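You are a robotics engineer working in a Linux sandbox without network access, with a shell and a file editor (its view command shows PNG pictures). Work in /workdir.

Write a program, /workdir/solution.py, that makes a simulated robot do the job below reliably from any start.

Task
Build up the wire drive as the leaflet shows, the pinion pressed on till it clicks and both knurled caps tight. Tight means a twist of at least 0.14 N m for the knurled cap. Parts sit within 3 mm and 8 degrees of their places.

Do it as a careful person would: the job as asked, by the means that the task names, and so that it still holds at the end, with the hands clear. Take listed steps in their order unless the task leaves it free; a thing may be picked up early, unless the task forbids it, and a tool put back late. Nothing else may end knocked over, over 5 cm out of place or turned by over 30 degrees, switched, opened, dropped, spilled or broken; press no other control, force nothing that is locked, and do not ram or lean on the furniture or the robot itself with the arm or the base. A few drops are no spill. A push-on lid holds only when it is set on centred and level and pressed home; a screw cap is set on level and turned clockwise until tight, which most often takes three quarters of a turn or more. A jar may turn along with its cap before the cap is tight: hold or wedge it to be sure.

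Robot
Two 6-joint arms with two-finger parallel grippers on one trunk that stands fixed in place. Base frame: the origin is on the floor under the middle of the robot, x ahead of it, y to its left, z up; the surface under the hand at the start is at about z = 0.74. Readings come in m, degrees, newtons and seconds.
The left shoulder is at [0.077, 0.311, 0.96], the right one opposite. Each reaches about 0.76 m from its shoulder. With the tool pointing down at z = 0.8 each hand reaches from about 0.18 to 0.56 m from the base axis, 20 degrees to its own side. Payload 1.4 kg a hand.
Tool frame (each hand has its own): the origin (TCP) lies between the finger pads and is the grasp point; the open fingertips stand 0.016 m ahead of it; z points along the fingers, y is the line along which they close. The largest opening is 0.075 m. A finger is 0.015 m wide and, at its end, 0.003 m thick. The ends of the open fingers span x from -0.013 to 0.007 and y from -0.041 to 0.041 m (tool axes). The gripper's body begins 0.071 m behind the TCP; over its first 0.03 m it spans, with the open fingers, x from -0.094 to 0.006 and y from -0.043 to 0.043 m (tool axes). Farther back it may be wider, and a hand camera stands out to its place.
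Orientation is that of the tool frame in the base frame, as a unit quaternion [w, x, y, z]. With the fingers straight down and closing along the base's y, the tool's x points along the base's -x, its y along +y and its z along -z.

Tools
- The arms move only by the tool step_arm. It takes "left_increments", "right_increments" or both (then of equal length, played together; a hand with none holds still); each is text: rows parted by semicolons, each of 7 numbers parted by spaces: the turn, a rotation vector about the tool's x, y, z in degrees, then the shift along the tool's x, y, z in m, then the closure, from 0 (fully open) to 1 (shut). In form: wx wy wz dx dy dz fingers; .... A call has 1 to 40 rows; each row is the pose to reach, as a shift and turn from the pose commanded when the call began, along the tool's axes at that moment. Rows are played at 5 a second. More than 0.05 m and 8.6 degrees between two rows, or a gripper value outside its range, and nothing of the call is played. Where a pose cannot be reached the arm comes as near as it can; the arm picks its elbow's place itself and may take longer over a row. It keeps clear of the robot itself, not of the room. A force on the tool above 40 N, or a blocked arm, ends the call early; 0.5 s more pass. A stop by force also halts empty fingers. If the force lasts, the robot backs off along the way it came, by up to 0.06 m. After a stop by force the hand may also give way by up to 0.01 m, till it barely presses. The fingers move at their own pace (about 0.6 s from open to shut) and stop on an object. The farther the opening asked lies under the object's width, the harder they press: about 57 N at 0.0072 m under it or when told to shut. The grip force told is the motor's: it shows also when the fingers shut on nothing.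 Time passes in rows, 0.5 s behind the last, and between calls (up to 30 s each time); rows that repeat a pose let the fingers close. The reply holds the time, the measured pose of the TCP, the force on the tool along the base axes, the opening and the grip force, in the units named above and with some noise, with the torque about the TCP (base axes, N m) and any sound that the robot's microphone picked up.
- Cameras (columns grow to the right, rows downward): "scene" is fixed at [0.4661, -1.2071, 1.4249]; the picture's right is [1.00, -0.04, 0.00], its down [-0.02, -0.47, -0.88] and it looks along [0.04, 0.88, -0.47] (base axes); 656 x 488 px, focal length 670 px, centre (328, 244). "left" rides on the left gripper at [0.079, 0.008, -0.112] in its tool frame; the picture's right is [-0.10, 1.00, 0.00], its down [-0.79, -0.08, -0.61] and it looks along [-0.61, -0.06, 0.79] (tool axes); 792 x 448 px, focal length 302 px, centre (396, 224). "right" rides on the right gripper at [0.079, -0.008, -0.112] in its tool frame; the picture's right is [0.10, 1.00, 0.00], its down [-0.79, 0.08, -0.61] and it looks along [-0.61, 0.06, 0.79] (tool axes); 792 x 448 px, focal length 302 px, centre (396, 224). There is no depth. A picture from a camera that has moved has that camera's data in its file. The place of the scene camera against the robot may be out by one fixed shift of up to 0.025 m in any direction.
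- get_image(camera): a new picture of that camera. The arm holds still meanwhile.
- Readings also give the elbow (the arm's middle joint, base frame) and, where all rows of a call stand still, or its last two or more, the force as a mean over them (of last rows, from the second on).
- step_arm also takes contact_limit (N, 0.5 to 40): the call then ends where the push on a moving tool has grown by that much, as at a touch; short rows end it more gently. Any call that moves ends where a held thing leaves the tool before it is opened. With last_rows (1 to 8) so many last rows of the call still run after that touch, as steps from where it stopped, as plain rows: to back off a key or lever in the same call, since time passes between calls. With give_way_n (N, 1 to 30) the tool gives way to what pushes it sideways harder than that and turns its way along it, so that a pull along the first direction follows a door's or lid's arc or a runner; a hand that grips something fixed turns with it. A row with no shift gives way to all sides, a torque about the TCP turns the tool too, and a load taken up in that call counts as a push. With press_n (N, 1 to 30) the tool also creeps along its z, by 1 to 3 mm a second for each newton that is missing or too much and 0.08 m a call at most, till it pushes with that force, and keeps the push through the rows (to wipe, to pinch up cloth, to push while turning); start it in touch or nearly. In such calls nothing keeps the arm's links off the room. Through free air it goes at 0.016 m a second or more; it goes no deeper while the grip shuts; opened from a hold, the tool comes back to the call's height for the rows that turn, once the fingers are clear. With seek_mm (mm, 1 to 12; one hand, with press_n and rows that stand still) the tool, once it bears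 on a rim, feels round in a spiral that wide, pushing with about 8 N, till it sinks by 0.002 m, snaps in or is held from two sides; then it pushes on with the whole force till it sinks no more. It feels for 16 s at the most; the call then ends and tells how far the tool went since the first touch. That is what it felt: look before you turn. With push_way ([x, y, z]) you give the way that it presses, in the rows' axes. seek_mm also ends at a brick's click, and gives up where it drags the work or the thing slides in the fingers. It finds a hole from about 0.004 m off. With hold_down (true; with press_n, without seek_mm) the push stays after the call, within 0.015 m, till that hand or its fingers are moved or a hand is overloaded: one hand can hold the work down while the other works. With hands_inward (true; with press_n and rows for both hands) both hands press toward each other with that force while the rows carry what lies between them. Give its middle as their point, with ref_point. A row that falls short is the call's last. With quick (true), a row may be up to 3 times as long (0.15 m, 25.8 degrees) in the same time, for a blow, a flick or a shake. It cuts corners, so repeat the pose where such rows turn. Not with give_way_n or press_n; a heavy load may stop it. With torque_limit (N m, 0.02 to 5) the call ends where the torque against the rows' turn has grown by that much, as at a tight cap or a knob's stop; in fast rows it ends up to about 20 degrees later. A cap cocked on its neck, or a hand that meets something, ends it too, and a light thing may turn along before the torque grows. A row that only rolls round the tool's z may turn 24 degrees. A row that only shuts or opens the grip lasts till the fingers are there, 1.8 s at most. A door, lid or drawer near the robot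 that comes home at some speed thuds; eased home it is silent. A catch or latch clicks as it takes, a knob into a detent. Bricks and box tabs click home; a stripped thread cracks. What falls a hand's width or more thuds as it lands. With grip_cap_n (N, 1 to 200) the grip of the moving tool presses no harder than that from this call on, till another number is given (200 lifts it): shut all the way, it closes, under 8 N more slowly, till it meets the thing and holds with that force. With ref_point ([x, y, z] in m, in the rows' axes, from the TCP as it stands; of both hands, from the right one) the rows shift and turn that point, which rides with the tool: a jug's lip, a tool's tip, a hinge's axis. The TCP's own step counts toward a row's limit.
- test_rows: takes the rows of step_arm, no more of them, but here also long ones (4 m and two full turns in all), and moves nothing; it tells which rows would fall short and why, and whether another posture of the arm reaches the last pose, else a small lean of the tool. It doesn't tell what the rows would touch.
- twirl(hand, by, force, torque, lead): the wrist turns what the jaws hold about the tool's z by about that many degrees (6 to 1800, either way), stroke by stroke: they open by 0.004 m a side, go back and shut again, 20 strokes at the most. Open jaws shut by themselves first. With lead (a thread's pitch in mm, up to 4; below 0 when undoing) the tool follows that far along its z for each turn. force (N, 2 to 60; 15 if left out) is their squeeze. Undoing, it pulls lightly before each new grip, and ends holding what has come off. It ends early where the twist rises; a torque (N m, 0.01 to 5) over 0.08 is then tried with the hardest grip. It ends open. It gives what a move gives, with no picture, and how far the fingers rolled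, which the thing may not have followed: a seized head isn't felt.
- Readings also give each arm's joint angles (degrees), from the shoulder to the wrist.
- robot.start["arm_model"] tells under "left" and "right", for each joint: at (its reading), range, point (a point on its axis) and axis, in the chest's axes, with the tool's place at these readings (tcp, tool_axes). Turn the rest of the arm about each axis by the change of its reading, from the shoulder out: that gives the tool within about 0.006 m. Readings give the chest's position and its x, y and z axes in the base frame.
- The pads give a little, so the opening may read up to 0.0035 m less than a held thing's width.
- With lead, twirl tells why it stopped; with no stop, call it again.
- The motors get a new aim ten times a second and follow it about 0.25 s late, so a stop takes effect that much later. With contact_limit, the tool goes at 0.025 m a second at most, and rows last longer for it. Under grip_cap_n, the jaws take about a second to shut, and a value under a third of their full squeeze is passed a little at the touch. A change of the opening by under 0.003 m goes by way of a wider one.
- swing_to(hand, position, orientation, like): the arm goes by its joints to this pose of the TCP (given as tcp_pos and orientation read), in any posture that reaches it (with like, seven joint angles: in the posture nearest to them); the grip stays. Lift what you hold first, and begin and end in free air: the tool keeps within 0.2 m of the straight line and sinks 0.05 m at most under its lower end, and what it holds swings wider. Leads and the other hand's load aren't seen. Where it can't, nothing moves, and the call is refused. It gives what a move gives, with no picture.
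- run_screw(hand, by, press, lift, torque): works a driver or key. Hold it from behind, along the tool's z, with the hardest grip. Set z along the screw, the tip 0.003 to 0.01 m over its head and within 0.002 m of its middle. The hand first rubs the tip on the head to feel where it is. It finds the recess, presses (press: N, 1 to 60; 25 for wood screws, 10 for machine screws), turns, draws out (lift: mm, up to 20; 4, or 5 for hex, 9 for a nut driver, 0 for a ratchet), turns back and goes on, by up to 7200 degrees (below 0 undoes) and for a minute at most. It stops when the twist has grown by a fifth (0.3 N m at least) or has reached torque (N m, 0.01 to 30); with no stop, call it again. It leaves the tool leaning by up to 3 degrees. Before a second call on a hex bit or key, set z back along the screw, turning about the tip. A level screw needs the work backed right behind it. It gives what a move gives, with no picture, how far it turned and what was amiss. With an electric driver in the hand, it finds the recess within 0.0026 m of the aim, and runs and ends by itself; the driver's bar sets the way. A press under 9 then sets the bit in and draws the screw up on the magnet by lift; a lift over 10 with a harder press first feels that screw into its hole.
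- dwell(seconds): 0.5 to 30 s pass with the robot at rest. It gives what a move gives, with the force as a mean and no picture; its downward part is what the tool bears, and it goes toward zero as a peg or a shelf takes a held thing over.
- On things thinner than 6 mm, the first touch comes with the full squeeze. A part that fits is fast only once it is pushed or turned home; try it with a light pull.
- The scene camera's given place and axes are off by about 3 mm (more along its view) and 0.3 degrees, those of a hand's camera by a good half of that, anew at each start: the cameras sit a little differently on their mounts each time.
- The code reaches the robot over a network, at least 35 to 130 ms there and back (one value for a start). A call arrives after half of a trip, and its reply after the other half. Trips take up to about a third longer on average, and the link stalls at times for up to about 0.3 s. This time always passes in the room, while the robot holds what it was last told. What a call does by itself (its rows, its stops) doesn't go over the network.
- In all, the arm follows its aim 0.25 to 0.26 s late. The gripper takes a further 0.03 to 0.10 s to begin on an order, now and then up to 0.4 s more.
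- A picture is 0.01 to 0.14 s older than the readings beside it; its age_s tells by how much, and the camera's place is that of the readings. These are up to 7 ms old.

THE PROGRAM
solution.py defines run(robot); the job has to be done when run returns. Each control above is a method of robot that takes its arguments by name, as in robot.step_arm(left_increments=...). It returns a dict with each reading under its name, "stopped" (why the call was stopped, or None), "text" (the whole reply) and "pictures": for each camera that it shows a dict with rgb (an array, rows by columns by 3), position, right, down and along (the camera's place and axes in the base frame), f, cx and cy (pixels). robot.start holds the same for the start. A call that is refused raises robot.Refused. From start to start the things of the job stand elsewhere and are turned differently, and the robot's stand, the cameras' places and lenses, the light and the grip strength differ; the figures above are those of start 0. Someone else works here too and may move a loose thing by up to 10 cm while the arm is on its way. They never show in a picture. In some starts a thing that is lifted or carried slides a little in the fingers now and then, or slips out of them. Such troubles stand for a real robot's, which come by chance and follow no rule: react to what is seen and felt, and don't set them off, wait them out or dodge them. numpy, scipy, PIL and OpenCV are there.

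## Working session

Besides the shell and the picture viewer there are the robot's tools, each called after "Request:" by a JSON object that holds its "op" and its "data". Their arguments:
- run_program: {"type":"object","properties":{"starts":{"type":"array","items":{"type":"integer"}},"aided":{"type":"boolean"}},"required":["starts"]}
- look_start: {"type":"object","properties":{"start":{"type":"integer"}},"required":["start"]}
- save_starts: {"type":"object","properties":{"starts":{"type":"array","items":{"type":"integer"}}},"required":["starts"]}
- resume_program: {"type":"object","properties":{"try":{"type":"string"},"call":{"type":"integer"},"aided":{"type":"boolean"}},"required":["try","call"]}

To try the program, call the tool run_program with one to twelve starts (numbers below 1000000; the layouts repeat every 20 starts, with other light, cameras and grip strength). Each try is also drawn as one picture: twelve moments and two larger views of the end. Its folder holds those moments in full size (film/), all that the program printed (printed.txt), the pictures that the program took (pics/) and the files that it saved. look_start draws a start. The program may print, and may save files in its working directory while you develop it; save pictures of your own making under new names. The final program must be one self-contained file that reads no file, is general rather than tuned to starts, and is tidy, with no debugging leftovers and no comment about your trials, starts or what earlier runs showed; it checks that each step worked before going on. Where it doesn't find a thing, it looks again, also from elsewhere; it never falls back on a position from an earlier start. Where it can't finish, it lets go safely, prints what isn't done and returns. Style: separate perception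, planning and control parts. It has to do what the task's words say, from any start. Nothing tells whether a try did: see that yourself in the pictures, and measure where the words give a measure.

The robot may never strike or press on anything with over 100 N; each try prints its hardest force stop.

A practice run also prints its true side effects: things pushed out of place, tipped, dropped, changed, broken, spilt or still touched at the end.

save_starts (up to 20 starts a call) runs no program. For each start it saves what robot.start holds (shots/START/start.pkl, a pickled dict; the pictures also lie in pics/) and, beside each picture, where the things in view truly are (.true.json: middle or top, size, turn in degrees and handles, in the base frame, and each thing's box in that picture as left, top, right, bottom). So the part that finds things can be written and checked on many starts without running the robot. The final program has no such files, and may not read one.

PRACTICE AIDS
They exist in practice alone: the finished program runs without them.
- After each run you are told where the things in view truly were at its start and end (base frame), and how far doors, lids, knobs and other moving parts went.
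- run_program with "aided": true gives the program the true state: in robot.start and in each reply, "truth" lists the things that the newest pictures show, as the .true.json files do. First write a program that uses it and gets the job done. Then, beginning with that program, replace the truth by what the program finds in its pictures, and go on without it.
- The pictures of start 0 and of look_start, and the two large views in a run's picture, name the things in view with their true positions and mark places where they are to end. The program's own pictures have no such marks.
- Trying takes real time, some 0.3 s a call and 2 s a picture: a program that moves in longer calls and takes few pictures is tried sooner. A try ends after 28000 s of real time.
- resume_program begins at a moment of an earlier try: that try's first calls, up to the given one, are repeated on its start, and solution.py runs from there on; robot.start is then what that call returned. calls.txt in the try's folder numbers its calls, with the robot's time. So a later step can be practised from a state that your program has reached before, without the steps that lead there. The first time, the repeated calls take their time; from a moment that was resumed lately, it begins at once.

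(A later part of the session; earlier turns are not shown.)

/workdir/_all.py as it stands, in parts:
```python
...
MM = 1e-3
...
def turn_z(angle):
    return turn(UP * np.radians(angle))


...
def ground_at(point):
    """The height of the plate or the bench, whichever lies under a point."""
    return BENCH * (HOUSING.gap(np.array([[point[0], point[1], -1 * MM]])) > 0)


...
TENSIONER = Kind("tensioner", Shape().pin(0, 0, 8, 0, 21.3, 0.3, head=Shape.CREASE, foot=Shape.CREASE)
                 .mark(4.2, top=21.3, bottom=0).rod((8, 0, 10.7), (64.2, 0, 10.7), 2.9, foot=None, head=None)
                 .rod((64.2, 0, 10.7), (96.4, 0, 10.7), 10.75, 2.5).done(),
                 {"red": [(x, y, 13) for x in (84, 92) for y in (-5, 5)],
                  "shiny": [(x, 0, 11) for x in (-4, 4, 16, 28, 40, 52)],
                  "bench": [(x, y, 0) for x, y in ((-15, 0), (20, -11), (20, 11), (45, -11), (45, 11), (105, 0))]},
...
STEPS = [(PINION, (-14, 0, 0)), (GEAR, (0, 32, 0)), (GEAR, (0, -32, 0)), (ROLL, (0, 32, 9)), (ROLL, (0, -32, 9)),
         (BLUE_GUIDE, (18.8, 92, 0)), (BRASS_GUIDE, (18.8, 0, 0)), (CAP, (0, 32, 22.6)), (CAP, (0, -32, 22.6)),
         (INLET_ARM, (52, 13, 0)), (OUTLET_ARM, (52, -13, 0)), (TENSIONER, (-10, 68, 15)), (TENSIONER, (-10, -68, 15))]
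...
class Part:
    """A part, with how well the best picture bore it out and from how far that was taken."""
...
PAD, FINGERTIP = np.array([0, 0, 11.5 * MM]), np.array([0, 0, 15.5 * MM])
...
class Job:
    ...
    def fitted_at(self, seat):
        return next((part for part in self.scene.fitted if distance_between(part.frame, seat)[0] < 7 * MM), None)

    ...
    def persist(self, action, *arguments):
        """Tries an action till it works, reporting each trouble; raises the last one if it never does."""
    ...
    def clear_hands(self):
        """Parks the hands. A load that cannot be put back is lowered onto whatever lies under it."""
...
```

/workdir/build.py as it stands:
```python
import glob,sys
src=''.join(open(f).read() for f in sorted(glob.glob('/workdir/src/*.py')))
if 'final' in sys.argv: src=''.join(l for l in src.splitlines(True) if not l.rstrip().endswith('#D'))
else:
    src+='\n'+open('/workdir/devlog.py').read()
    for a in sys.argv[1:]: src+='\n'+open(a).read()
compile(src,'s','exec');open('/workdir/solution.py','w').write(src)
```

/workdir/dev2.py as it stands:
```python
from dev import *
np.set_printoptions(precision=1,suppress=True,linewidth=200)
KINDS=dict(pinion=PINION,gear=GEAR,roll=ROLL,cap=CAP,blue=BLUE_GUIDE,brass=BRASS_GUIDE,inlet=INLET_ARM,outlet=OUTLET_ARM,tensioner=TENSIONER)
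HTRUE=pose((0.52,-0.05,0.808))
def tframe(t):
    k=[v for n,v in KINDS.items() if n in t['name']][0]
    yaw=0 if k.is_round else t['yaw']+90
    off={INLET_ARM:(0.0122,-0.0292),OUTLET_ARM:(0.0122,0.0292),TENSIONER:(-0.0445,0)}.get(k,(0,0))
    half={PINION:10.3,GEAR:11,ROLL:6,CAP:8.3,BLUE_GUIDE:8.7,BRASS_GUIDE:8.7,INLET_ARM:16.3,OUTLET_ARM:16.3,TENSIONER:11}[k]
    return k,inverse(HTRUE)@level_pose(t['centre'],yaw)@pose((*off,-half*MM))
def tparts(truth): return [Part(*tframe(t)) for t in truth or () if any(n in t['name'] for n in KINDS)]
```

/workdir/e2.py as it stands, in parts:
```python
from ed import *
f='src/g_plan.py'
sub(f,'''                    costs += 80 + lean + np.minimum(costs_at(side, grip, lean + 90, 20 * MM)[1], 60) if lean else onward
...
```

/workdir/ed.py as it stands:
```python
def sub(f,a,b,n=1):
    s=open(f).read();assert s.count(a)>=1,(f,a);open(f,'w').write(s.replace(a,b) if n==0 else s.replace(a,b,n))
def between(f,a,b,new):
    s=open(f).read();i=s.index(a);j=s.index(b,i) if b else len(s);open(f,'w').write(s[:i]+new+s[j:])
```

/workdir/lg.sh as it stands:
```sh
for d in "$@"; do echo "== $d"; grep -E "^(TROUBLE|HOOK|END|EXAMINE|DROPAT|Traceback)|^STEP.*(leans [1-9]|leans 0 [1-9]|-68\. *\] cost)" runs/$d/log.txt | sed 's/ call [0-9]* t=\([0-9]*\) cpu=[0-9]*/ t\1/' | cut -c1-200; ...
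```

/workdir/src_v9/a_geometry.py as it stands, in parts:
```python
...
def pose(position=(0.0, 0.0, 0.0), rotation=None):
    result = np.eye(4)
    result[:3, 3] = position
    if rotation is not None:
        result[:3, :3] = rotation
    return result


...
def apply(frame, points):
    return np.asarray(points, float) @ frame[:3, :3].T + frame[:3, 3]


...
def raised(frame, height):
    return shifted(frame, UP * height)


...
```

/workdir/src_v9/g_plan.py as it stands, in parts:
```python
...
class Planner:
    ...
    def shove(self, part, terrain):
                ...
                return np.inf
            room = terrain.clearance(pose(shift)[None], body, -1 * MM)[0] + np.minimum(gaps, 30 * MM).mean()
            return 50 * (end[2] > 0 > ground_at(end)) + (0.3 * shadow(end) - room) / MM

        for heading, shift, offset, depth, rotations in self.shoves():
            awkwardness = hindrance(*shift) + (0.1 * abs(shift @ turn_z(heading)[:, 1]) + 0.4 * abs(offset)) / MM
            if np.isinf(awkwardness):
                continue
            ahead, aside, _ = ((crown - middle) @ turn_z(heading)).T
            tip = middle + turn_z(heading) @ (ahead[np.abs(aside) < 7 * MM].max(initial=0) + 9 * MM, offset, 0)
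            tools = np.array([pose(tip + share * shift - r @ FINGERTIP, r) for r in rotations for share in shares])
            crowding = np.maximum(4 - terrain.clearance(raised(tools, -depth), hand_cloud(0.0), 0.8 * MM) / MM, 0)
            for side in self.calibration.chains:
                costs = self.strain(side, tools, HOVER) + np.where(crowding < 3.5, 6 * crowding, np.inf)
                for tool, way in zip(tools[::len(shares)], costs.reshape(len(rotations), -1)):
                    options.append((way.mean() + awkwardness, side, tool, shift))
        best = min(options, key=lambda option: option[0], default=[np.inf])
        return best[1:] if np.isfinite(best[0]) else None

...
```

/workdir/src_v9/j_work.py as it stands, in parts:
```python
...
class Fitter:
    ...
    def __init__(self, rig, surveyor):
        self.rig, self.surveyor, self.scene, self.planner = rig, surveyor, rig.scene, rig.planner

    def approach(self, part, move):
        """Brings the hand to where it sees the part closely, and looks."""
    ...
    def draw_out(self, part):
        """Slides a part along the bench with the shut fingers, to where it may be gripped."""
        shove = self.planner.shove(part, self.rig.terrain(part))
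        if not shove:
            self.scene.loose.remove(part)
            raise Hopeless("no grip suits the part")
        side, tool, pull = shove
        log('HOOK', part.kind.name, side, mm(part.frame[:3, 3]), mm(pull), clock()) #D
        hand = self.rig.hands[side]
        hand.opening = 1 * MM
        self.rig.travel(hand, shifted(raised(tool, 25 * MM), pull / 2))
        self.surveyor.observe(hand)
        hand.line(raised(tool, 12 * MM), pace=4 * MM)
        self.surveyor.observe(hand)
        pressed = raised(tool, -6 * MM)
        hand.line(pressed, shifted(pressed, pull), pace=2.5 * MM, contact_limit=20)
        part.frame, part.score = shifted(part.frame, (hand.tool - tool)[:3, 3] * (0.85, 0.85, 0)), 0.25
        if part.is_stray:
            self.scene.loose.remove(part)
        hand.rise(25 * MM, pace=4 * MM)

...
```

View /workdir/v/a.png

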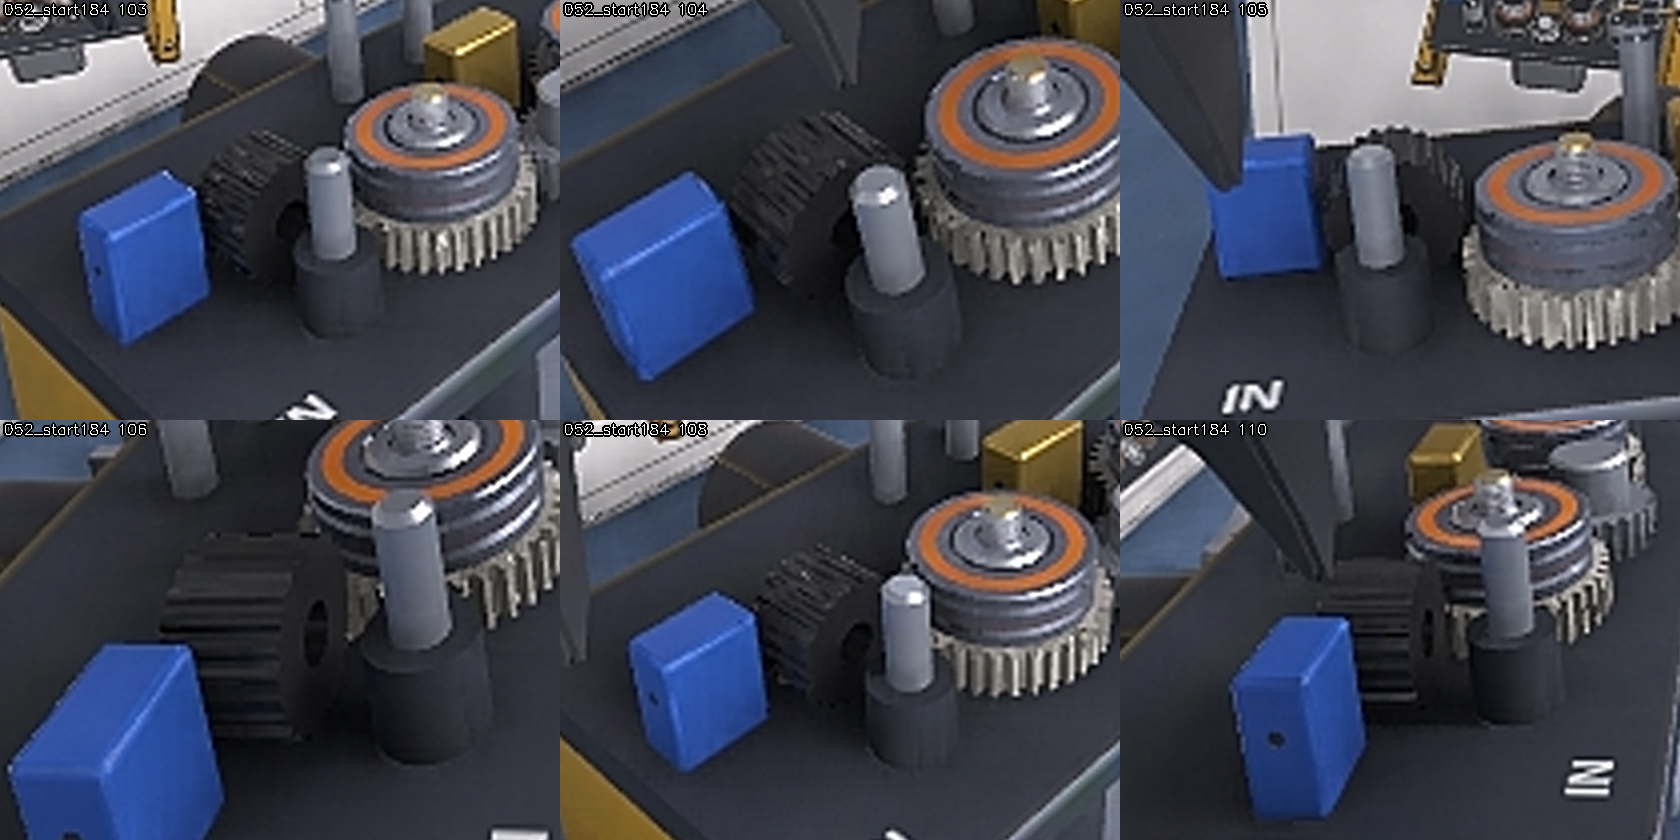

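```bash
cd /workdir && cat > /tmp/e1.py <<'E'
from ed import sub
f='src/g_plan.py'
sub(f,'''            ahead, aside, _ = ((crown - middle) @ turn_z(heading)).T
            tip = middle + turn_z(heading) @ (ahead[np.abs(aside) < 7 * MM].max(initial=0) + 9 * MM, offset, 0)
''','''            swath = (body - middle) @ turn_z(heading)
            ahead, _, up = swath[np.abs(swath[:, 1]) < 7 * MM].T
            tip = middle + turn_z(heading) @ (ahead[up > up.max() - 2 * MM].max() + 9 * MM, offset, up.max())
''')
E
PYTHONPATH=. python /tmp/e1.py; cat res.py; grep -nE "^  pic|HOOK tens" runs/052_start190/log.txt | grep -B2 -m1 HOOK; sed -n '/HOOK inlet/,+12p' runs/052_start184/log.txt | cut -c1-200;  sed -n '/HOOK inlet/,+12p' runs/043_start144/log.txt | cut -c1-200; sed -n '362,392p' runs/053_start204/calls.txt | tr '\n' ';'
```

```text
"""res.py run pic exp.py : builds a solution that restores the state at that picture and calls experiment(job,hand)"""
import sys,pickle,base64,subprocess
run,n,exp=sys.argv[1:4]
d=pickle.load(open(f'runs/{run}/k{int(n):03d}.pkl','rb'));d.pop('picture')
try: st=pickle.load(open(f'runs/{run}/start.pkl','rb'))
except Exception: raise
st={k:st[k] for k in ('arm_model','chest position','chest axes')}
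open('_res.py','w').write(f'''
import base64
def _run(robot):
    d,st=pickle.loads(base64.b64decode({base64.b64encode(pickle.dumps((d,st)))!r}))
    KN={{k.name:k for k,_ in STEPS}}
    r=robot.r.step_arm(**{{d['side']+'_increments':'0 0 0 0 0 0 %f'%(1-d['opening']/FULL_OPENING)}})
    fake=dict(position=[0,0,0],right=[1,0,0],down=[0,1,0],along=[0,0,1])
    robot.start={{**r,**st,'pictures':dict(left=fake,right=fake)}};ff=Hand.find_fingers;Hand.find_fingers=lambda *a:None
    job=Job(robot);Hand.find_fingers=ff;job.rig.calibration.__dict__.update(d['cal']);S=job.scene
    S.loose=[Part(KN[n],f,s,0.25) for n,f,s in d['loose']];S.fitted=[Part(KN[n],f) for n,f in d['fitted']];S.holders={{KN[n]:f for n,f in d['holders'].items()}}
    for s,h in job.rig.hands.items(): h.__dict__.update(d['hands'][s])
    h=job.rig.active=job.rig.hands[d['side']];h.correction=d['correction'];_calls[0]=d['call']+1
    if d['load']: h.load=Part(KN[d['load']],d['tool']@d['held']);h.held=d['held'];h.hold=h.load.kind.holds[d['hold']]
    pickle.dump({{**pickle.load(open('start.pkl','rb')),**st}},open('start.pkl','wb'))
    experiment(job,h)
''')
subprocess.run(['python','build.py','_res.py',exp]);print('resume',run,'call',d['call'])
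1187:  pic 182 call 656 t=1208 cpu=165
1196:  pic 183 call 661 t=1214 cpu=166
1198:HOOK tensioner right [268.9 -90.7 -68. ] [-33.6 -49.7   0. ] call 661 t=1214 cpu=177
HOOK inlet pressure arm right [ 117. -116.  -68.] [-14.5 -58.2   0. ] call 758 t=1834 cpu=538
    r rows 20  miss [ 0.2 -1.4  0.7] F [-0.8 -1.   1.3] T [-2.  5.  3.] gap 0.0 
  housing 0.86 99 [1.2 -1.2 0.7|0.4 0.1 0.2]
  pic 283 call 760 t=1847 cpu=538
    r rows 9  miss [-2.1 -0.8  1. ] F [-2.9 -0.4  0.7] T [4. 0. 2.] gap 0.0 
  housing 0.78 122 [0.8 4.1 1.6|-0.1 0.8 0.0]
  pic 284 call 762 t=1850 cpu=538
    r rows 32 {'contact_limit': 20} miss [1.3 2.8 2.4] F [ 3.   0.  -0.3] T [ 4.  1. -4.] gap 0.0 
    r rows 7  miss [ 0.1  0.4 -2.6] F [ 3.3 -0.5 -1.2] T [ 3. -1.  3.] gap 0.0 
STEP inlet pressure arm right hold 2 45 30 leans 0 0 yaws -1 20 from [ 105.6 -163.1  -68. ] to [ -80. -100.  -68.] cost 35 call 764 t=1859 cpu=540
    r rows 16  miss [ 0.3  0.8 -2.4] F [ 0.6  0.5 -0.3] T [3. 1. 1.] gap 53.3 
  housing 0.76 604 [1.5 1.8 -0.0|0.1 0.2 0.1]
  pic 285 call 766 t=1865 cpu=540
HOOK inlet pressure arm right [ 117.4 -116.1  -68. ] [-14.5 -58.2   0. ] call 359 t=697 cpu=60
    r rows 20  miss [-0.1 -0.7 -0. ] F [-0.5 -0.7 -0.1] T [-4.  2.  1.] gap 0.2 
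  housing 0.87 101 [2.3 -1.5 -1.7|0.0 -0.3 -0.5]
  pic 82 call 361 t=707 cpu=60
    r rows 8  miss [-1.3  0.2  1.7] F [ 1.1 -0.4 -0.8] T [0. 1. 2.] gap 0.2 
  housing 0.84 122 [2.6 3.3 -2.1|-0.1 -0.5 -0.1]
  pic 83 call 363 t=710 cpu=60
    r rows 32 {'contact_limit': 20} miss [2.4 3.5 3.6] F [ 3.   0.5 -0.4] T [ 3. -3. -5.] gap 0.2 
    r rows 8  miss [-0.6  0.  -1.7] F [ 2.8 -0.4 -1.6] T [-2. -2.  5.] gap 0.2 
STEP inlet pressure arm right hold 2 45 30 leans 0 0 yaws -1 20 from [ 106.9 -162.7  -68. ] to [ -80. -100.  -68.] cost 35 call 365 t=719 cpu=62
    r rows 16  miss [ 0.1  1.7 -2.9] F [-2.5 -0.8 -0.7] T [ 1. -2.  2.] gap 53.2 
  housing 0.75 568 [1.5 1.2 0.1|0.1 0.4 0.1]
  pic 84 call 367 t=724 cpu=62
362 705.5 s step_arm;363 711.0 s step_arm;364 711.0 s get_image;365 721.9 s step_arm;366 722.0 s get_image;367 724.3 s step_arm;368 724.4 s get_image;369 731.3 s step_arm;370 733.3 s step_arm;371 738.6 s step_arm;372 738.7 s get_image;373 750.2 s step_arm;374 750.2 s get_image;375 752.5 s step_arm;376 752.6 s get_image;377 759.3 s step_arm;378 761.3 s step_arm;379 766.7 s step_arm;380 766.7 s get_image;381 778.1 s step_arm;382 778.1 s get_image;383 780.4 s step_arm;384 780.5 s get_image;385 787.7 s step_arm;386 789.8 s step_arm;387 795.3 s step_arm;388 795.4 s get_image;389 797.6 s step_arm;390 797.6 s get_image;391 799.9 s step_arm;392 801.4 s step_arm;
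```

```bash
cd /workdir && head -30 src/a_geometry.py; cat > /tmp/e1.py <<'E'
from ed import sub
f='src/j_work.py'
sub(f,'''        pressed = raised(tool, -6 * MM)
''','''        tip, depth = apply(tool, FINGERTIP), min(6 + 3 * self.slid.count(part.kind), 12) * MM
        pressed = raised(tool, -min(depth, tip[2] - ground_at(tip) - 4 * MM))
        self.slid.append(part.kind)
''')
sub(f,'''        """Slides a part along the bench with the shut fingers, to where it may be gripped."""''','''        """Slides a part along the bench with the shut fingers, to where it may be gripped.
        If once is not enough, they reach deeper behind it."""''')
sub(f,'''rig, surveyor, rig.scene, rig.planner
''','''rig, surveyor, rig.scene, rig.planner
        self.slid = []
''')
E
PYTHONPATH=. python /tmp/e1.py
cat > exp_rest.py <<'E'
def experiment(job,hand):
    for kind,position in STEPS:
        seat=pose(np.array(position)*MM)
        if not job.fitted_at(seat):
            job.persist(job.complete,kind,seat);break
    job.clear_hands()
E
python res.py 052_start190 183 exp_rest.py
```

```text
"""Builds up the wire drive as its leaflet shows.

The hands' cameras find the housing and the parts by fitting edge models to their pictures, and every
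sight of the housing also corrects the arms' readings. Each part is gripped so that the same grip suits
its seat, measured in the fingers, lowered onto its pin or into its slot, and checked. The pinion is
pressed on till it clicks, and the caps are screwed down till they stand a firm twist. A part that has
been moved or has fallen is looked for anew, and stood up again if need be.

In this file: geometry and models, perception, planning, control, and the job itself.
"""

import contextlib
import copy
import functools
import itertools

import cv2
import numpy as np
from scipy import fft
from scipy.spatial import ConvexHull
from scipy.spatial.transform import Rotation

MM = 1e-3
UP = np.array([0.0, 0.0, 1.0])


# ----------------------------------------------------------------------------
# Geometry. Poses are 4 x 4 matrices; lengths are in m, and angles in degrees
# except within rotation vectors.
# ----------------------------------------------------------------------------
resume 052_start190 call 661
```

Request:
{"op": "resume_program", "data": {"try": "052_start190", "call": 661}}

```text
start 190: the program ran to its end; ended at 1274 s after 35 calls; force stops 0; side effects: none; picture: runs/054_start190/film.png
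truly, at the start (base frame, m): brass wire guide middle [0.49, -0.235, 0.766], turned -90.0 degrees; blue wire guide middle [0.49, -0.295, 0.766], turned -90.0 degrees; drive gear middle [0.434, 0.092, 0.751], turned -93.0 degrees; feed roll middle [0.618, 0.083, 0.746], turned -66.0 degrees; inlet pressure arm middle [0.695, -0.234, 0.756], turned -116.0 degrees; tensioner middle [0.412, -0.397, 0.751], turned 151.0 degrees; drive gear middle [0.434, 0.323, 0.751], turned -76.0 degrees; feed roll middle [0.64, 0.202, 0.746], turned -93.0 degrees; outlet pressure arm middle [0.669, -0.4, 0.756], turned -76.0 degrees; tensioner middle [0.503, -0.388, 0.751], turned -171.0 degrees; motor pinion middle [0.574, 0.18, 0.75], turned -102.0 degrees; knurled cap middle [0.507, 0.278, 0.748], turned -116.0 degrees; knurled cap middle [0.494, 0.374, 0.748], turned -73.0 degrees
truly, at the end (base frame, m): brass wire guide middle [0.539, -0.05, 0.817], turned -91.0 degrees; blue wire guide middle [0.539, 0.042, 0.817], turned -91.0 degrees; drive gear middle [0.52, -0.018, 0.819], turned -112.0 degrees; feed roll middle [0.52, -0.083, 0.823], turned -61.0 degrees; inlet pressure arm middle [0.56, -0.008, 0.824], turned -90.0 degrees; tensioner middle [0.555, 0.018, 0.834], turned -90.0 degrees; drive gear middle [0.52, -0.082, 0.819], turned -116.0 degrees; feed roll middle [0.52, -0.017, 0.823], turned -142.0 degrees; outlet pressure arm middle [0.56, -0.092, 0.824], turned -90.0 degrees; tensioner middle [0.746, -0.15, 0.751], turned 101.0 degrees; motor pinion middle [0.506, -0.05, 0.819], turned -133.0 degrees; knurled cap middle [0.52, -0.082, 0.839], turned -152.0 degrees; knurled cap middle [0.52, -0.018, 0.839], turned -140.0 degrees
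```

```bash
cd /workdir; ./lg.sh $(ls runs | tail -1)
```

```text
== 054_start190
EXAMINE tensioner [46.7 77.  13.1] 3 [149, 42, 5, 8, -8, -18] [34.1 67.9 25.7] lean 1.7  t1238
END t1274
```

```bash
cd /workdir && cat > exp_rest2.py <<'E'
def experiment(job,hand):
    job.scene.fitted.append(Part(TENSIONER,pose(np.array(STEPS[-2][1])*MM)))
    job.persist(job.complete,TENSIONER,pose(np.array(STEPS[-1][1])*MM))
    job.clear_hands()
E
python res.py 052_start190 183 exp_rest2.py
```

```text
resume 052_start190 call 661
```

Request:
{"op": "resume_program", "data": {"try": "052_start190", "call": 661}}

```text
start 190: the program ran to its end; ended at 1751 s after 194 calls; force stops 0; side effects: none; picture: runs/055_start190/film.png
truly, at the start (base frame, m): brass wire guide middle [0.49, -0.235, 0.766], turned -90.0 degrees; blue wire guide middle [0.49, -0.295, 0.766], turned -90.0 degrees; drive gear middle [0.434, 0.092, 0.751], turned -93.0 degrees; feed roll middle [0.618, 0.083, 0.746], turned -66.0 degrees; inlet pressure arm middle [0.695, -0.234, 0.756], turned -116.0 degrees; tensioner middle [0.412, -0.397, 0.751], turned 151.0 degrees; drive gear middle [0.434, 0.323, 0.751], turned -76.0 degrees; feed roll middle [0.64, 0.202, 0.746], turned -93.0 degrees; outlet pressure arm middle [0.669, -0.4, 0.756], turned -76.0 degrees; tensioner middle [0.503, -0.388, 0.751], turned -171.0 degrees; motor pinion middle [0.574, 0.18, 0.75], turned -102.0 degrees; knurled cap middle [0.507, 0.278, 0.748], turned -116.0 degrees; knurled cap middle [0.494, 0.374, 0.748], turned -73.0 degrees
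truly, at the end (base frame, m): brass wire guide middle [0.539, -0.05, 0.817], turned -91.0 degrees; blue wire guide middle [0.539, 0.042, 0.817], turned -91.0 degrees; drive gear middle [0.52, -0.018, 0.819], turned -112.0 degrees; feed roll middle [0.52, -0.083, 0.823], turned -61.0 degrees; inlet pressure arm middle [0.56, -0.008, 0.824], turned -90.0 degrees; tensioner middle [0.554, 0.018, 0.834], turned -90.0 degrees; drive gear middle [0.52, -0.082, 0.819], turned -116.0 degrees; feed roll middle [0.52, -0.017, 0.823], turned -142.0 degrees; outlet pressure arm middle [0.56, -0.092, 0.824], turned -90.0 degrees; tensioner middle [0.554, -0.118, 0.834], turned -90.0 degrees; motor pinion middle [0.506, -0.05, 0.819], turned -133.0 degrees; knurled cap middle [0.52, -0.082, 0.839], turned -152.0 degrees; knurled cap middle [0.52, -0.018, 0.839], turned -140.0 degrees
Trouble: the part is no longer where it was
Trouble: the part is no longer where it was
Trouble: the part is no longer where it was
Trouble: the part is no longer where it was
Trouble: the part is no longer where it was
Trouble: a pose is out of reach
Trouble: the arm fell short of its aim
Trouble: the part is no longer where it was
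```

```bash
cd /workdir; ./lg.sh $(ls runs | tail -1)
```

```text
== 055_start190
HOOK tensioner right [268.9 -90.7 -68. ] [-46.  -38.6   0. ] t0
STEP tensioner right hold 0 180 44 leans 0 0 yaws -169 -100 from [ 229.2 -123.6  -68. ] to [  40. -280.  -68.] cost 33 t1243
TROUBLE the part is no longer where it was t1249
HOOK tensioner right [267.7 -87.5 -68. ] [-43.2 -41.7   0. ] t1249
STEP tensioner right hold 0 180 44 leans 0 0 yaws -173 -100 from [ 229.7 -122.9  -68. ] to [  40. -280.  -68.] cost 44 t1279
TROUBLE the part is no longer where it was t1285
HOOK tensioner right [265.3 -87.2 -68. ] [-26.3 -53.9   0. ] t1285
HOOK tensioner right [ 242.6 -133.1  -68. ] [  6.3 -59.7   0. ] t1315
STEP tensioner right hold 0 180 50 leans 0 0 yaws -177 -100 from [ 249.3 -184.   -68. ] to [  40. -280.  -68.] cost 41 t1348
TROUBLE the part is no longer where it was t1353
HOOK tensioner right [260.7 -94.2 -68. ] [-54.8 -24.4   0. ] t1353
HOOK tensioner right [ 212.8 -116.1  -68. ] [-32.  -14.2   0. ] t1383
HOOK tensioner right [ 184.  -127.9  -68. ] [ -6.3 -59.7   0. ] t1408
STEP tensioner right hold 0 180 30 leans 0 0 yaws 178 -100 from [ 178.2 -176.1  -68. ] to [  40. -280.  -68.] cost 22 t1430
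TROUBLE the part is no longer where it was t1434
HOOK tensioner right [ 241.  -115.3  -68. ] [-18.5 -57.1   0. ] t1434
HOOK tensioner right [ 231.4 -159.6  -68. ] [-18.5 -57.1   0. ] t1463
HOOK tensioner right [ 218.4 -207.1  -68. ] [-58.7 -12.5   0. ] t1490
HOOK tensioner right [ 182.3 -216.   -68. ] [-18.5 -57.1   0. ] t1525
STEP tensioner right hold 0 180 30 leans 0 0 yaws 159 -100 from [ 167.7 -261.   -68. ] to [  40. -280.  -68.] cost 22 t1557
TROUBLE the part is no longer where it was t1560
STEP tensioner right hold 0 0 -10 leans 0 0 yaws 124 -20 from [ 133.7 -279.6  -68. ] to [ -80. -340.  -68.] cost 23 t1560
TROUBLE a pose is out of reach t1624
TROUBLE the arm fell short of its aim t1630
TROUBLE the part is no longer where it was t1647
EXAMINE tensioner [ -19.7 -393.5  -56.8] 3 [184, 99, 184, 106, 185, 184] [ -22.  -392.7  -53.6] lean 45.3  t1666
STEP tensioner right hold 2 0 0 leans 45 0 yaws -4 -40 from [ -67.  -396.5  -62. ] to [ -80. -340.  -68.] cost 20 t1666
EXAMINE tensioner [ -44.4 -368.3  -58. ] 3 [155, 64, 154, 66, 155, 44] [ -47.3 -367.9  -54.8] lean 0.5  t1715
END t1751
```

```bash
cd /workdir && sed -n '/STEP tensioner right hold 0 0 -10/,/EXAMINE/p' runs/055_start190/log.txt | cut -c1-230
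```

```text
STEP tensioner right hold 0 0 -10 leans 0 0 yaws 124 -20 from [ 133.7 -279.6  -68. ] to [ -80. -340.  -68.] cost 23 call 740 t=1560 cpu=154
    r rows 24  miss [ 0.7 -1.1  0.1] F [1.5 0.1 0. ] T [ 0. -3.  1.] gap 22.0 
  housing 0.00 0 [0.0 0.0 0.0|0.0 0.0 0.0]
  pic 28 call 742 t=1567 cpu=154
  locate 0.60 163 [2.7 -0.4 0.2|0.1 -0.0 0.4] 
    r rows 3  miss [-0.6 -0.2  0.1] F [-4.6 -0.5  0.1] T [ 0.  3. -2.] gap 22.0 
  housing 0.00 0 [0.0 0.0 0.0|0.0 0.0 0.0]
  pic 29 call 744 t=1569 cpu=155
  locate 0.65 182 [0.1 -2.0 -0.0|0.1 0.0 -0.1] 
    r rows 7 {'contact_limit': 15} miss [-1.7 -0.4 -1.4] F [ 3.6  0.2 -0.8] T [-3.  2. -1.] gap 22.0 
  at grip [-0.7 0.1 -1.5|-0.2 0.4 -0.2]
    r rows 1 {'grip_cap_n': 200} miss [-1.3 -0.9 -2.2] F [4.4 0.7 0.4] T [-3.  4. -2.] gap 4.7 
  housing 0.00 0 [0.0 0.0 0.0|0.0 0.0 0.0]
  pic 30 call 747 t=1572 cpu=155
  held 90 0.46 [0.8 -0.2 -0.2|0.2 0.0 0.3] 0.48  
    r rows 3 {'contact_limit': 25} miss [-2.2 -0.4 -4.3] F [ 2.9  1.1 -1.6] T [-3.  0. -4.] gap 4.7 
    r rows 25  miss [-0.3 -1.5  2.2] F [0.  1.2 0.4] T [-1. -2.  1.] gap 4.8 
  housing 0.00 0 [0.0 0.0 0.0|0.0 0.0 0.0]
  pic 31 call 750 t=1579 cpu=155
  held 91 0.42 [0.0 0.3 -0.0|0.1 -0.1 0.2] 0.42  0.46  
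    r rows 6 {'contact_limit': 12} miss [-0.8 -0.6  3. ] F [ 0.6 -0.1  2.8] T [ 5. 11. -2.] gap 4.8 
    r rows 1  miss [-0.2 -0.   0.5] F [-2.  -0.1 -0.3] T [-2.  3. -1.] gap 4.8 
    r rows 1  miss [ 0.  -0.2  0.4] F [-0.4  0.7  0.6] T [0. 1. 1.] gap 21.9 
    r rows 7  miss [-0.3 -0.3 -2.2] F [-0.2  0.5 -0.7] T [-3. -4.  0.] gap 21.9 
STEP tensioner right hold 0 0 25 leans 0 0 yaws -20 0 from [ -81.1 -340.7  -68. ] to [-10. -68.  15.] cost 6 call 754 t=1585 cpu=156
    r rows 10  miss [-1.2  0.1  0.5] F [-0.4  0.2  0.2] T [2. 2. 1.] gap 21.9 
  housing 0.00 0 [0.0 0.0 0.0|0.0 0.0 0.0]
  pic 32 call 756 t=1588 cpu=156
  locate 0.55 173 [0.3 0.9 0.5|-0.1 -0.4 -0.3] 
    r rows 3  miss [-0.4 -0.6  0.5] F [-0.9  0.   0.2] T [2. 1. 0.] gap 21.9 
  housing 0.00 0 [0.0 0.0 0.0|0.0 0.0 0.0]
  pic 33 call 758 t=1590 cpu=156
  locate 0.51 167 [-0.1 0.0 0.3|-0.0 -0.4 0.2] 
    r rows 7 {'contact_limit': 15} miss [-0.8 -0.6  1. ] F [-1.8  0.3  0.1] T [4. 4. 2.] gap 21.9 
  at grip [-0.8 -0.1 0.8|0.0 0.3 -0.1]
    r rows 1 {'grip_cap_n': 200} miss [ 0.  -0.5  1.6] F [-1.8  1.  -0.1] T [-3.  0.  1.] gap 4.6 
  housing 0.00 0 [0.0 0.0 0.0|0.0 0.0 0.0]
  pic 34 call 761 t=1593 cpu=156
  held 98 0.27 [0.1 -0.3 0.6|0.2 0.4 0.1] 0.27  
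    r rows 3 {'contact_limit': 25} miss [-1.5 -0.3 -2.5] F [ 1.3 -0.4 -0.8] T [-1.  3. -1.] gap 4.6 
    r rows 15  miss [-2.7 -1.6  1.3] F [-0.7  0.   0. ] T [2. 0. 0.] gap 4.6 
  housing 0.73 902 [0.4 -1.1 -0.8|-0.1 -0.1 -0.0]
  pic 35 call 764 t=1598 cpu=157
  held 98 0.32 [-0.0 0.0 0.2|0.1 0.2 -0.1] 0.40  0.41  
    r rows 4  miss [-2.1 -0.1 -0.6] F [1.  1.4 0.2] T [4. 7. 1.] gap 4.6 
  housing 0.73 916 [-0.0 -0.4 -0.1|-0.0 -0.1 0.0]
  pic 36 call 766 t=1600 cpu=157
  held 98 0.31 [0.1 0.0 0.4|-0.1 0.3 -0.1] 0.36  0.39  
  aligned [-1.7 -0.7 25.1|0.0 0.7 0.1]
    r rows 1  miss [-2.6 -0.5 -0.4] F [-2.6 -0.7 -0.5] T [0. 5. 0.] gap 4.6 
  aligned [-1.3 -0.5 25.4|-0.0 0.7 0.1]
    r rows 1  miss [-2.4 -0.2  0.3] F [-3.  -1.1 -1.3] T [1. 6. 6.] gap 4.6 
  aligned [-0.5 0.2 25.3|0.1 0.6 0.1]
    r rows 5 {'contact_limit': 14} miss [0.4 0.5 1.9] F [ 0.5 -0.7  0.8] T [ 1.  7. -1.] gap 4.6 
  housing 0.73 900 [0.1 -0.7 -1.0|-0.0 -0.0 0.0]
  pic 37 call 770 t=1604 cpu=158
  held 96 0.32 [0.1 -0.1 0.2|-0.0 0.1 0.0] 0.38  0.37  
  entered [2.7 1.1 18.2|0.3 0.0 0.1]
    r rows 7 {'contact_limit': 15} miss [6.8 1.2 7.6] F [ 0.2 -0.2  9.5] T [ 6. -7. -1.] gap 4.6 
  down [7.5 1.4 4.5|0.4 -1.8 -0.1]
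    r rows 6  miss [ 0.6 -0.5 -1.4] F [ 2.6  1.6 -0.7] T [0. 3. 4.] gap 4.6 
    r rows 9  miss [-1.8 -1.   1.2] F [ 1.3 -0.4  0. ] T [0. 2. 1.] gap 4.6 
  housing 0.73 912 [-0.7 0.8 -0.8|-0.0 -0.0 0.1]
  pic 38 call 774 t=1610 cpu=158
  held 95 0.32 [0.1 0.2 -0.1|-0.0 -0.1 -0.2] 0.36  0.38  
  aligned [-1.3 -2.4 26.4|-0.3 0.2 -0.3]
    r rows 1  miss [-3.2 -1.8 -0. ] F [-2.2 -0.7 -0.8] T [-5.  1.  0.] gap 4.6 
  aligned [-1.8 -1.2 24.5|-0.5 0.4 -0.2]
    r rows 1  miss [-1.9 -1.8  1. ] F [-1.8 -0.6 -1.3] T [-1.  3. -1.] gap 4.6 
  aligned [0.6 -0.3 25.5|-0.2 0.2 -0.2]
    r rows 5 {'contact_limit': 14} miss [ 1.2 -0.1  3. ] F [ 0.3 -0.2  1.1] T [-3.  7.  1.] gap 4.6 
  housing 0.72 901 [-0.7 0.5 -1.2|-0.0 0.0 0.1]
  pic 39 call 778 t=1614 cpu=158
  held 91 0.32 [-0.0 -0.0 -0.1|-0.0 -0.0 -0.1] 0.38  0.42 [-3.2 9.6 7.0|5.0 -2.3 -10.5] SLID 
  entered [-0.2 11.3 24.9|4.9 -2.8 -10.7]
    r rows 4  miss [-0.6  0.2 -1.3] F [-0.9 -0.6 -1.6] T [5. 1. 0.] gap 4.6 
    r rows 5  miss [-0.2 -1.6  1.2] F [ 0.  -0.2  0.6] T [-1.  4.  0.] gap 4.6 
  housing 0.74 944 [-0.8 1.0 -0.9|-0.0 0.0 0.1]
  pic 40 call 781 t=1617 cpu=159
  held 108 0.29 [0.0 -0.1 0.2|0.1 -0.0 0.1] 0.31  0.39 [-9.6 7.6 -0.0|4.4 -8.3 -8.7] SLID 
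    r rows 6  miss [ 0.8 -0.2  3. ] F [-3.2 -1.1  1.8] T [ 5. -5. -2.] gap 4.7 
  housing 0.72 857 [0.7 -1.0 -1.2|-0.2 0.1 -0.1]
  pic 41 call 783 t=1620 cpu=159
  held 128 0.36 [0.3 -0.2 -0.3|0.0 -0.2 0.2] 0.38  0.36  
  aligned [-0.1 1.6 27.9|0.4 -0.8 0.3]
    r rows 1  miss [ 0.5 -0.7  2.6] F [-4.  -2.   1.8] T [ 2. -1. -5.] gap 4.7 
  aligned [-0.1 -0.6 24.8|0.1 -0.4 0.0]
    r rows 5 {'contact_limit': 14} miss [ 1.3 -1.1 11.4] F [-4.4 -2.  -0.3] T [-1.  3. -2.] gap 4.7 stopped in row 5 (right hand): LIMIT
  housing 0.72 881 [0.6 -1.1 -1.0|-0.1 0.1 -0.1]
  pic 42 call 786 t=1623 cpu=160
  held 128 0.31 [0.0 0.2 -0.1|-0.1 0.1 -0.2] 0.37  0.39 [-9.9 7.0 4.1|4.4 -10.9 -6.9] SLID 
  entered [-10.3 6.6 28.2|4.3 -11.6 -7.1]
    r rows 3  miss [-0.7 -0.4 -0.9] F [-2.3  0.  -1.9] T [-1. -1. -1.] gap 4.7 
TROUBLE a pose is out of reach call 787 t=1624 cpu=160
    r rows 5 {'contact_limit': 25} miss [1.3 0.5 2. ] F [-3.5 -0.6 -1. ] T [ 2.  1. -1.] gap 4.7 
    r rows 15  miss [ 8.   1.1 14.2] F [ 2.2  2.2 20.8] T [ 17. -15.   1.] gap 4.4 
    r swing 1  miss [ 8.1  1.  13.9] F [-1.4  1.7 23.1] T [ 19. -34.   3.] gap 4.4 
TROUBLE the arm fell short of its aim call 790 t=1630 cpu=160
    r rows 7 {'contact_limit': 25} miss [ -7.6  -0.5 -16.2] F [-2.3  1.1 -1.7] T [-4. -2.  0.] gap 4.4 
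    r swing 1  miss [-0.7  0.3 -3. ] F [ 0.   0.  -2.4] T [-3. -2. -4.] gap 4.4 
    r rows 6  miss [-0.7  0.1 13.8] F [ 2.4  1.5 22.4] T [ 16. -10.   0.] gap 4.4 
    r swing 1  miss [-0.7  0.  13.8] F [ 0.5  2.6 23.9] T [14. -6. -3.] gap 4.4 
  housing 0.00 0 [0.0 0.0 0.0|0.0 0.0 0.0]
  pic 43 call 795 t=1636 cpu=160
  held 143 0.06 [-0.2 -0.3 -0.2|0.0 -0.1 0.2] 0.10  0.20 [-1.7 -19.3 10.2|1.0 12.7 14.8] SLID 
    r rows 7 {'contact_limit': 12} miss [ -2.5 -15.4  26.2] F [-0.2  0.5  3.2] T [-3. -8.  1.] gap 4.4 stopped in row 7 (right hand): LIMIT
    r rows 6  miss [-5.8 -9.2 11.5] F [-0.9  0.1 -0.5] T [0. 1. 2.] gap 4.4 
    r rows 1  miss [-5.5 -9.4 12.8] F [ 1.9 -1.  -0.8] T [ 1.  1. -1.] gap 21.9 
    r rows 9  miss [-4.3 -6.3 10.7] F [ 0.4  0.2 -1.3] T [ 3. -4.  7.] gap 21.9 
STEP tensioner right hold 1 20 8 leans 0 0 yaws -19 0 from [ -89.3 -364.4  -68. ] to [-10. -68.  15.] cost 10 call 799 t=1643 cpu=160
    r swing 1  miss [ 0.4 -0.   0.6] F [-2.  -0.1 -0.9] T [-1. -4.  5.] gap 21.9 
    r rows 8  miss [-0.4 -0.3 -1.1] F [-0.2  0.8 -1.2] T [-1.  2. -3.] gap 31.5 
  housing 0.75 141 [1.2 -0.5 -0.9|-0.1 0.1 -0.2]
  pic 44 call 802 t=1647 cpu=161
  locate 0.19 77 [11.7 -13.1 0.4|0.0 0.0 3.3] 
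TROUBLE the part is no longer where it was call 802 t=1647 cpu=161
    r rows 6  miss [ 0.6 -0.1 -1.7] F [ 0.6  0.5 -1.4] T [-1. -5. -1.] gap 31.5 
    r rows 7  miss [ 0.2  0.3 -2.1] F [-0.2  0.5  0.1] T [ 4. -2.  1.] gap 74.8 
  housing 0.79 101 [0.7 -1.1 -1.8|-0.2 0.1 -0.2]
  pic 45 call 805 t=1651 cpu=161
    r rows 8  miss [ 1.  -0.5  1.5] F [-2.6  1.9  1.2] T [-1. -2. -2.] gap 74.8 
  housing 0.00 0 [0.0 0.0 0.0|0.0 0.0 0.0]
  pic 46 call 807 t=1656 cpu=164
    r rows 15  miss [-1.5 -1.8 -1.3] F [ 2.7 -0.7  0.4] T [ 0.  2. -2.] gap 74.8 
  housing 0.00 0 [0.0 0.0 0.0|0.0 0.0 0.0]
  pic 47 call 809 t=1660 cpu=164
    r rows 26  miss [-0.3  1.  -1.3] F [ 0.2  0.  -0.5] T [ 4. -2.  1.] gap 74.8 
  housing 0.00 0 [0.0 0.0 0.0|0.0 0.0 0.0]
  pic 48 call 811 t=1666 cpu=164
EXAMINE tensioner [ -19.7 -393.5  -56.8] 3 [184, 99, 184, 106, 185, 184] [ -22.  -392.7  -53.6] lean 45.3  call 811 t=1666 cpu=172
```

```bash
cd /workdir && export OMP_NUM_THREADS=1; python kv.py 055_start190 28 29 32 35 37 43 -o -s2
```

```text
(no output)
```

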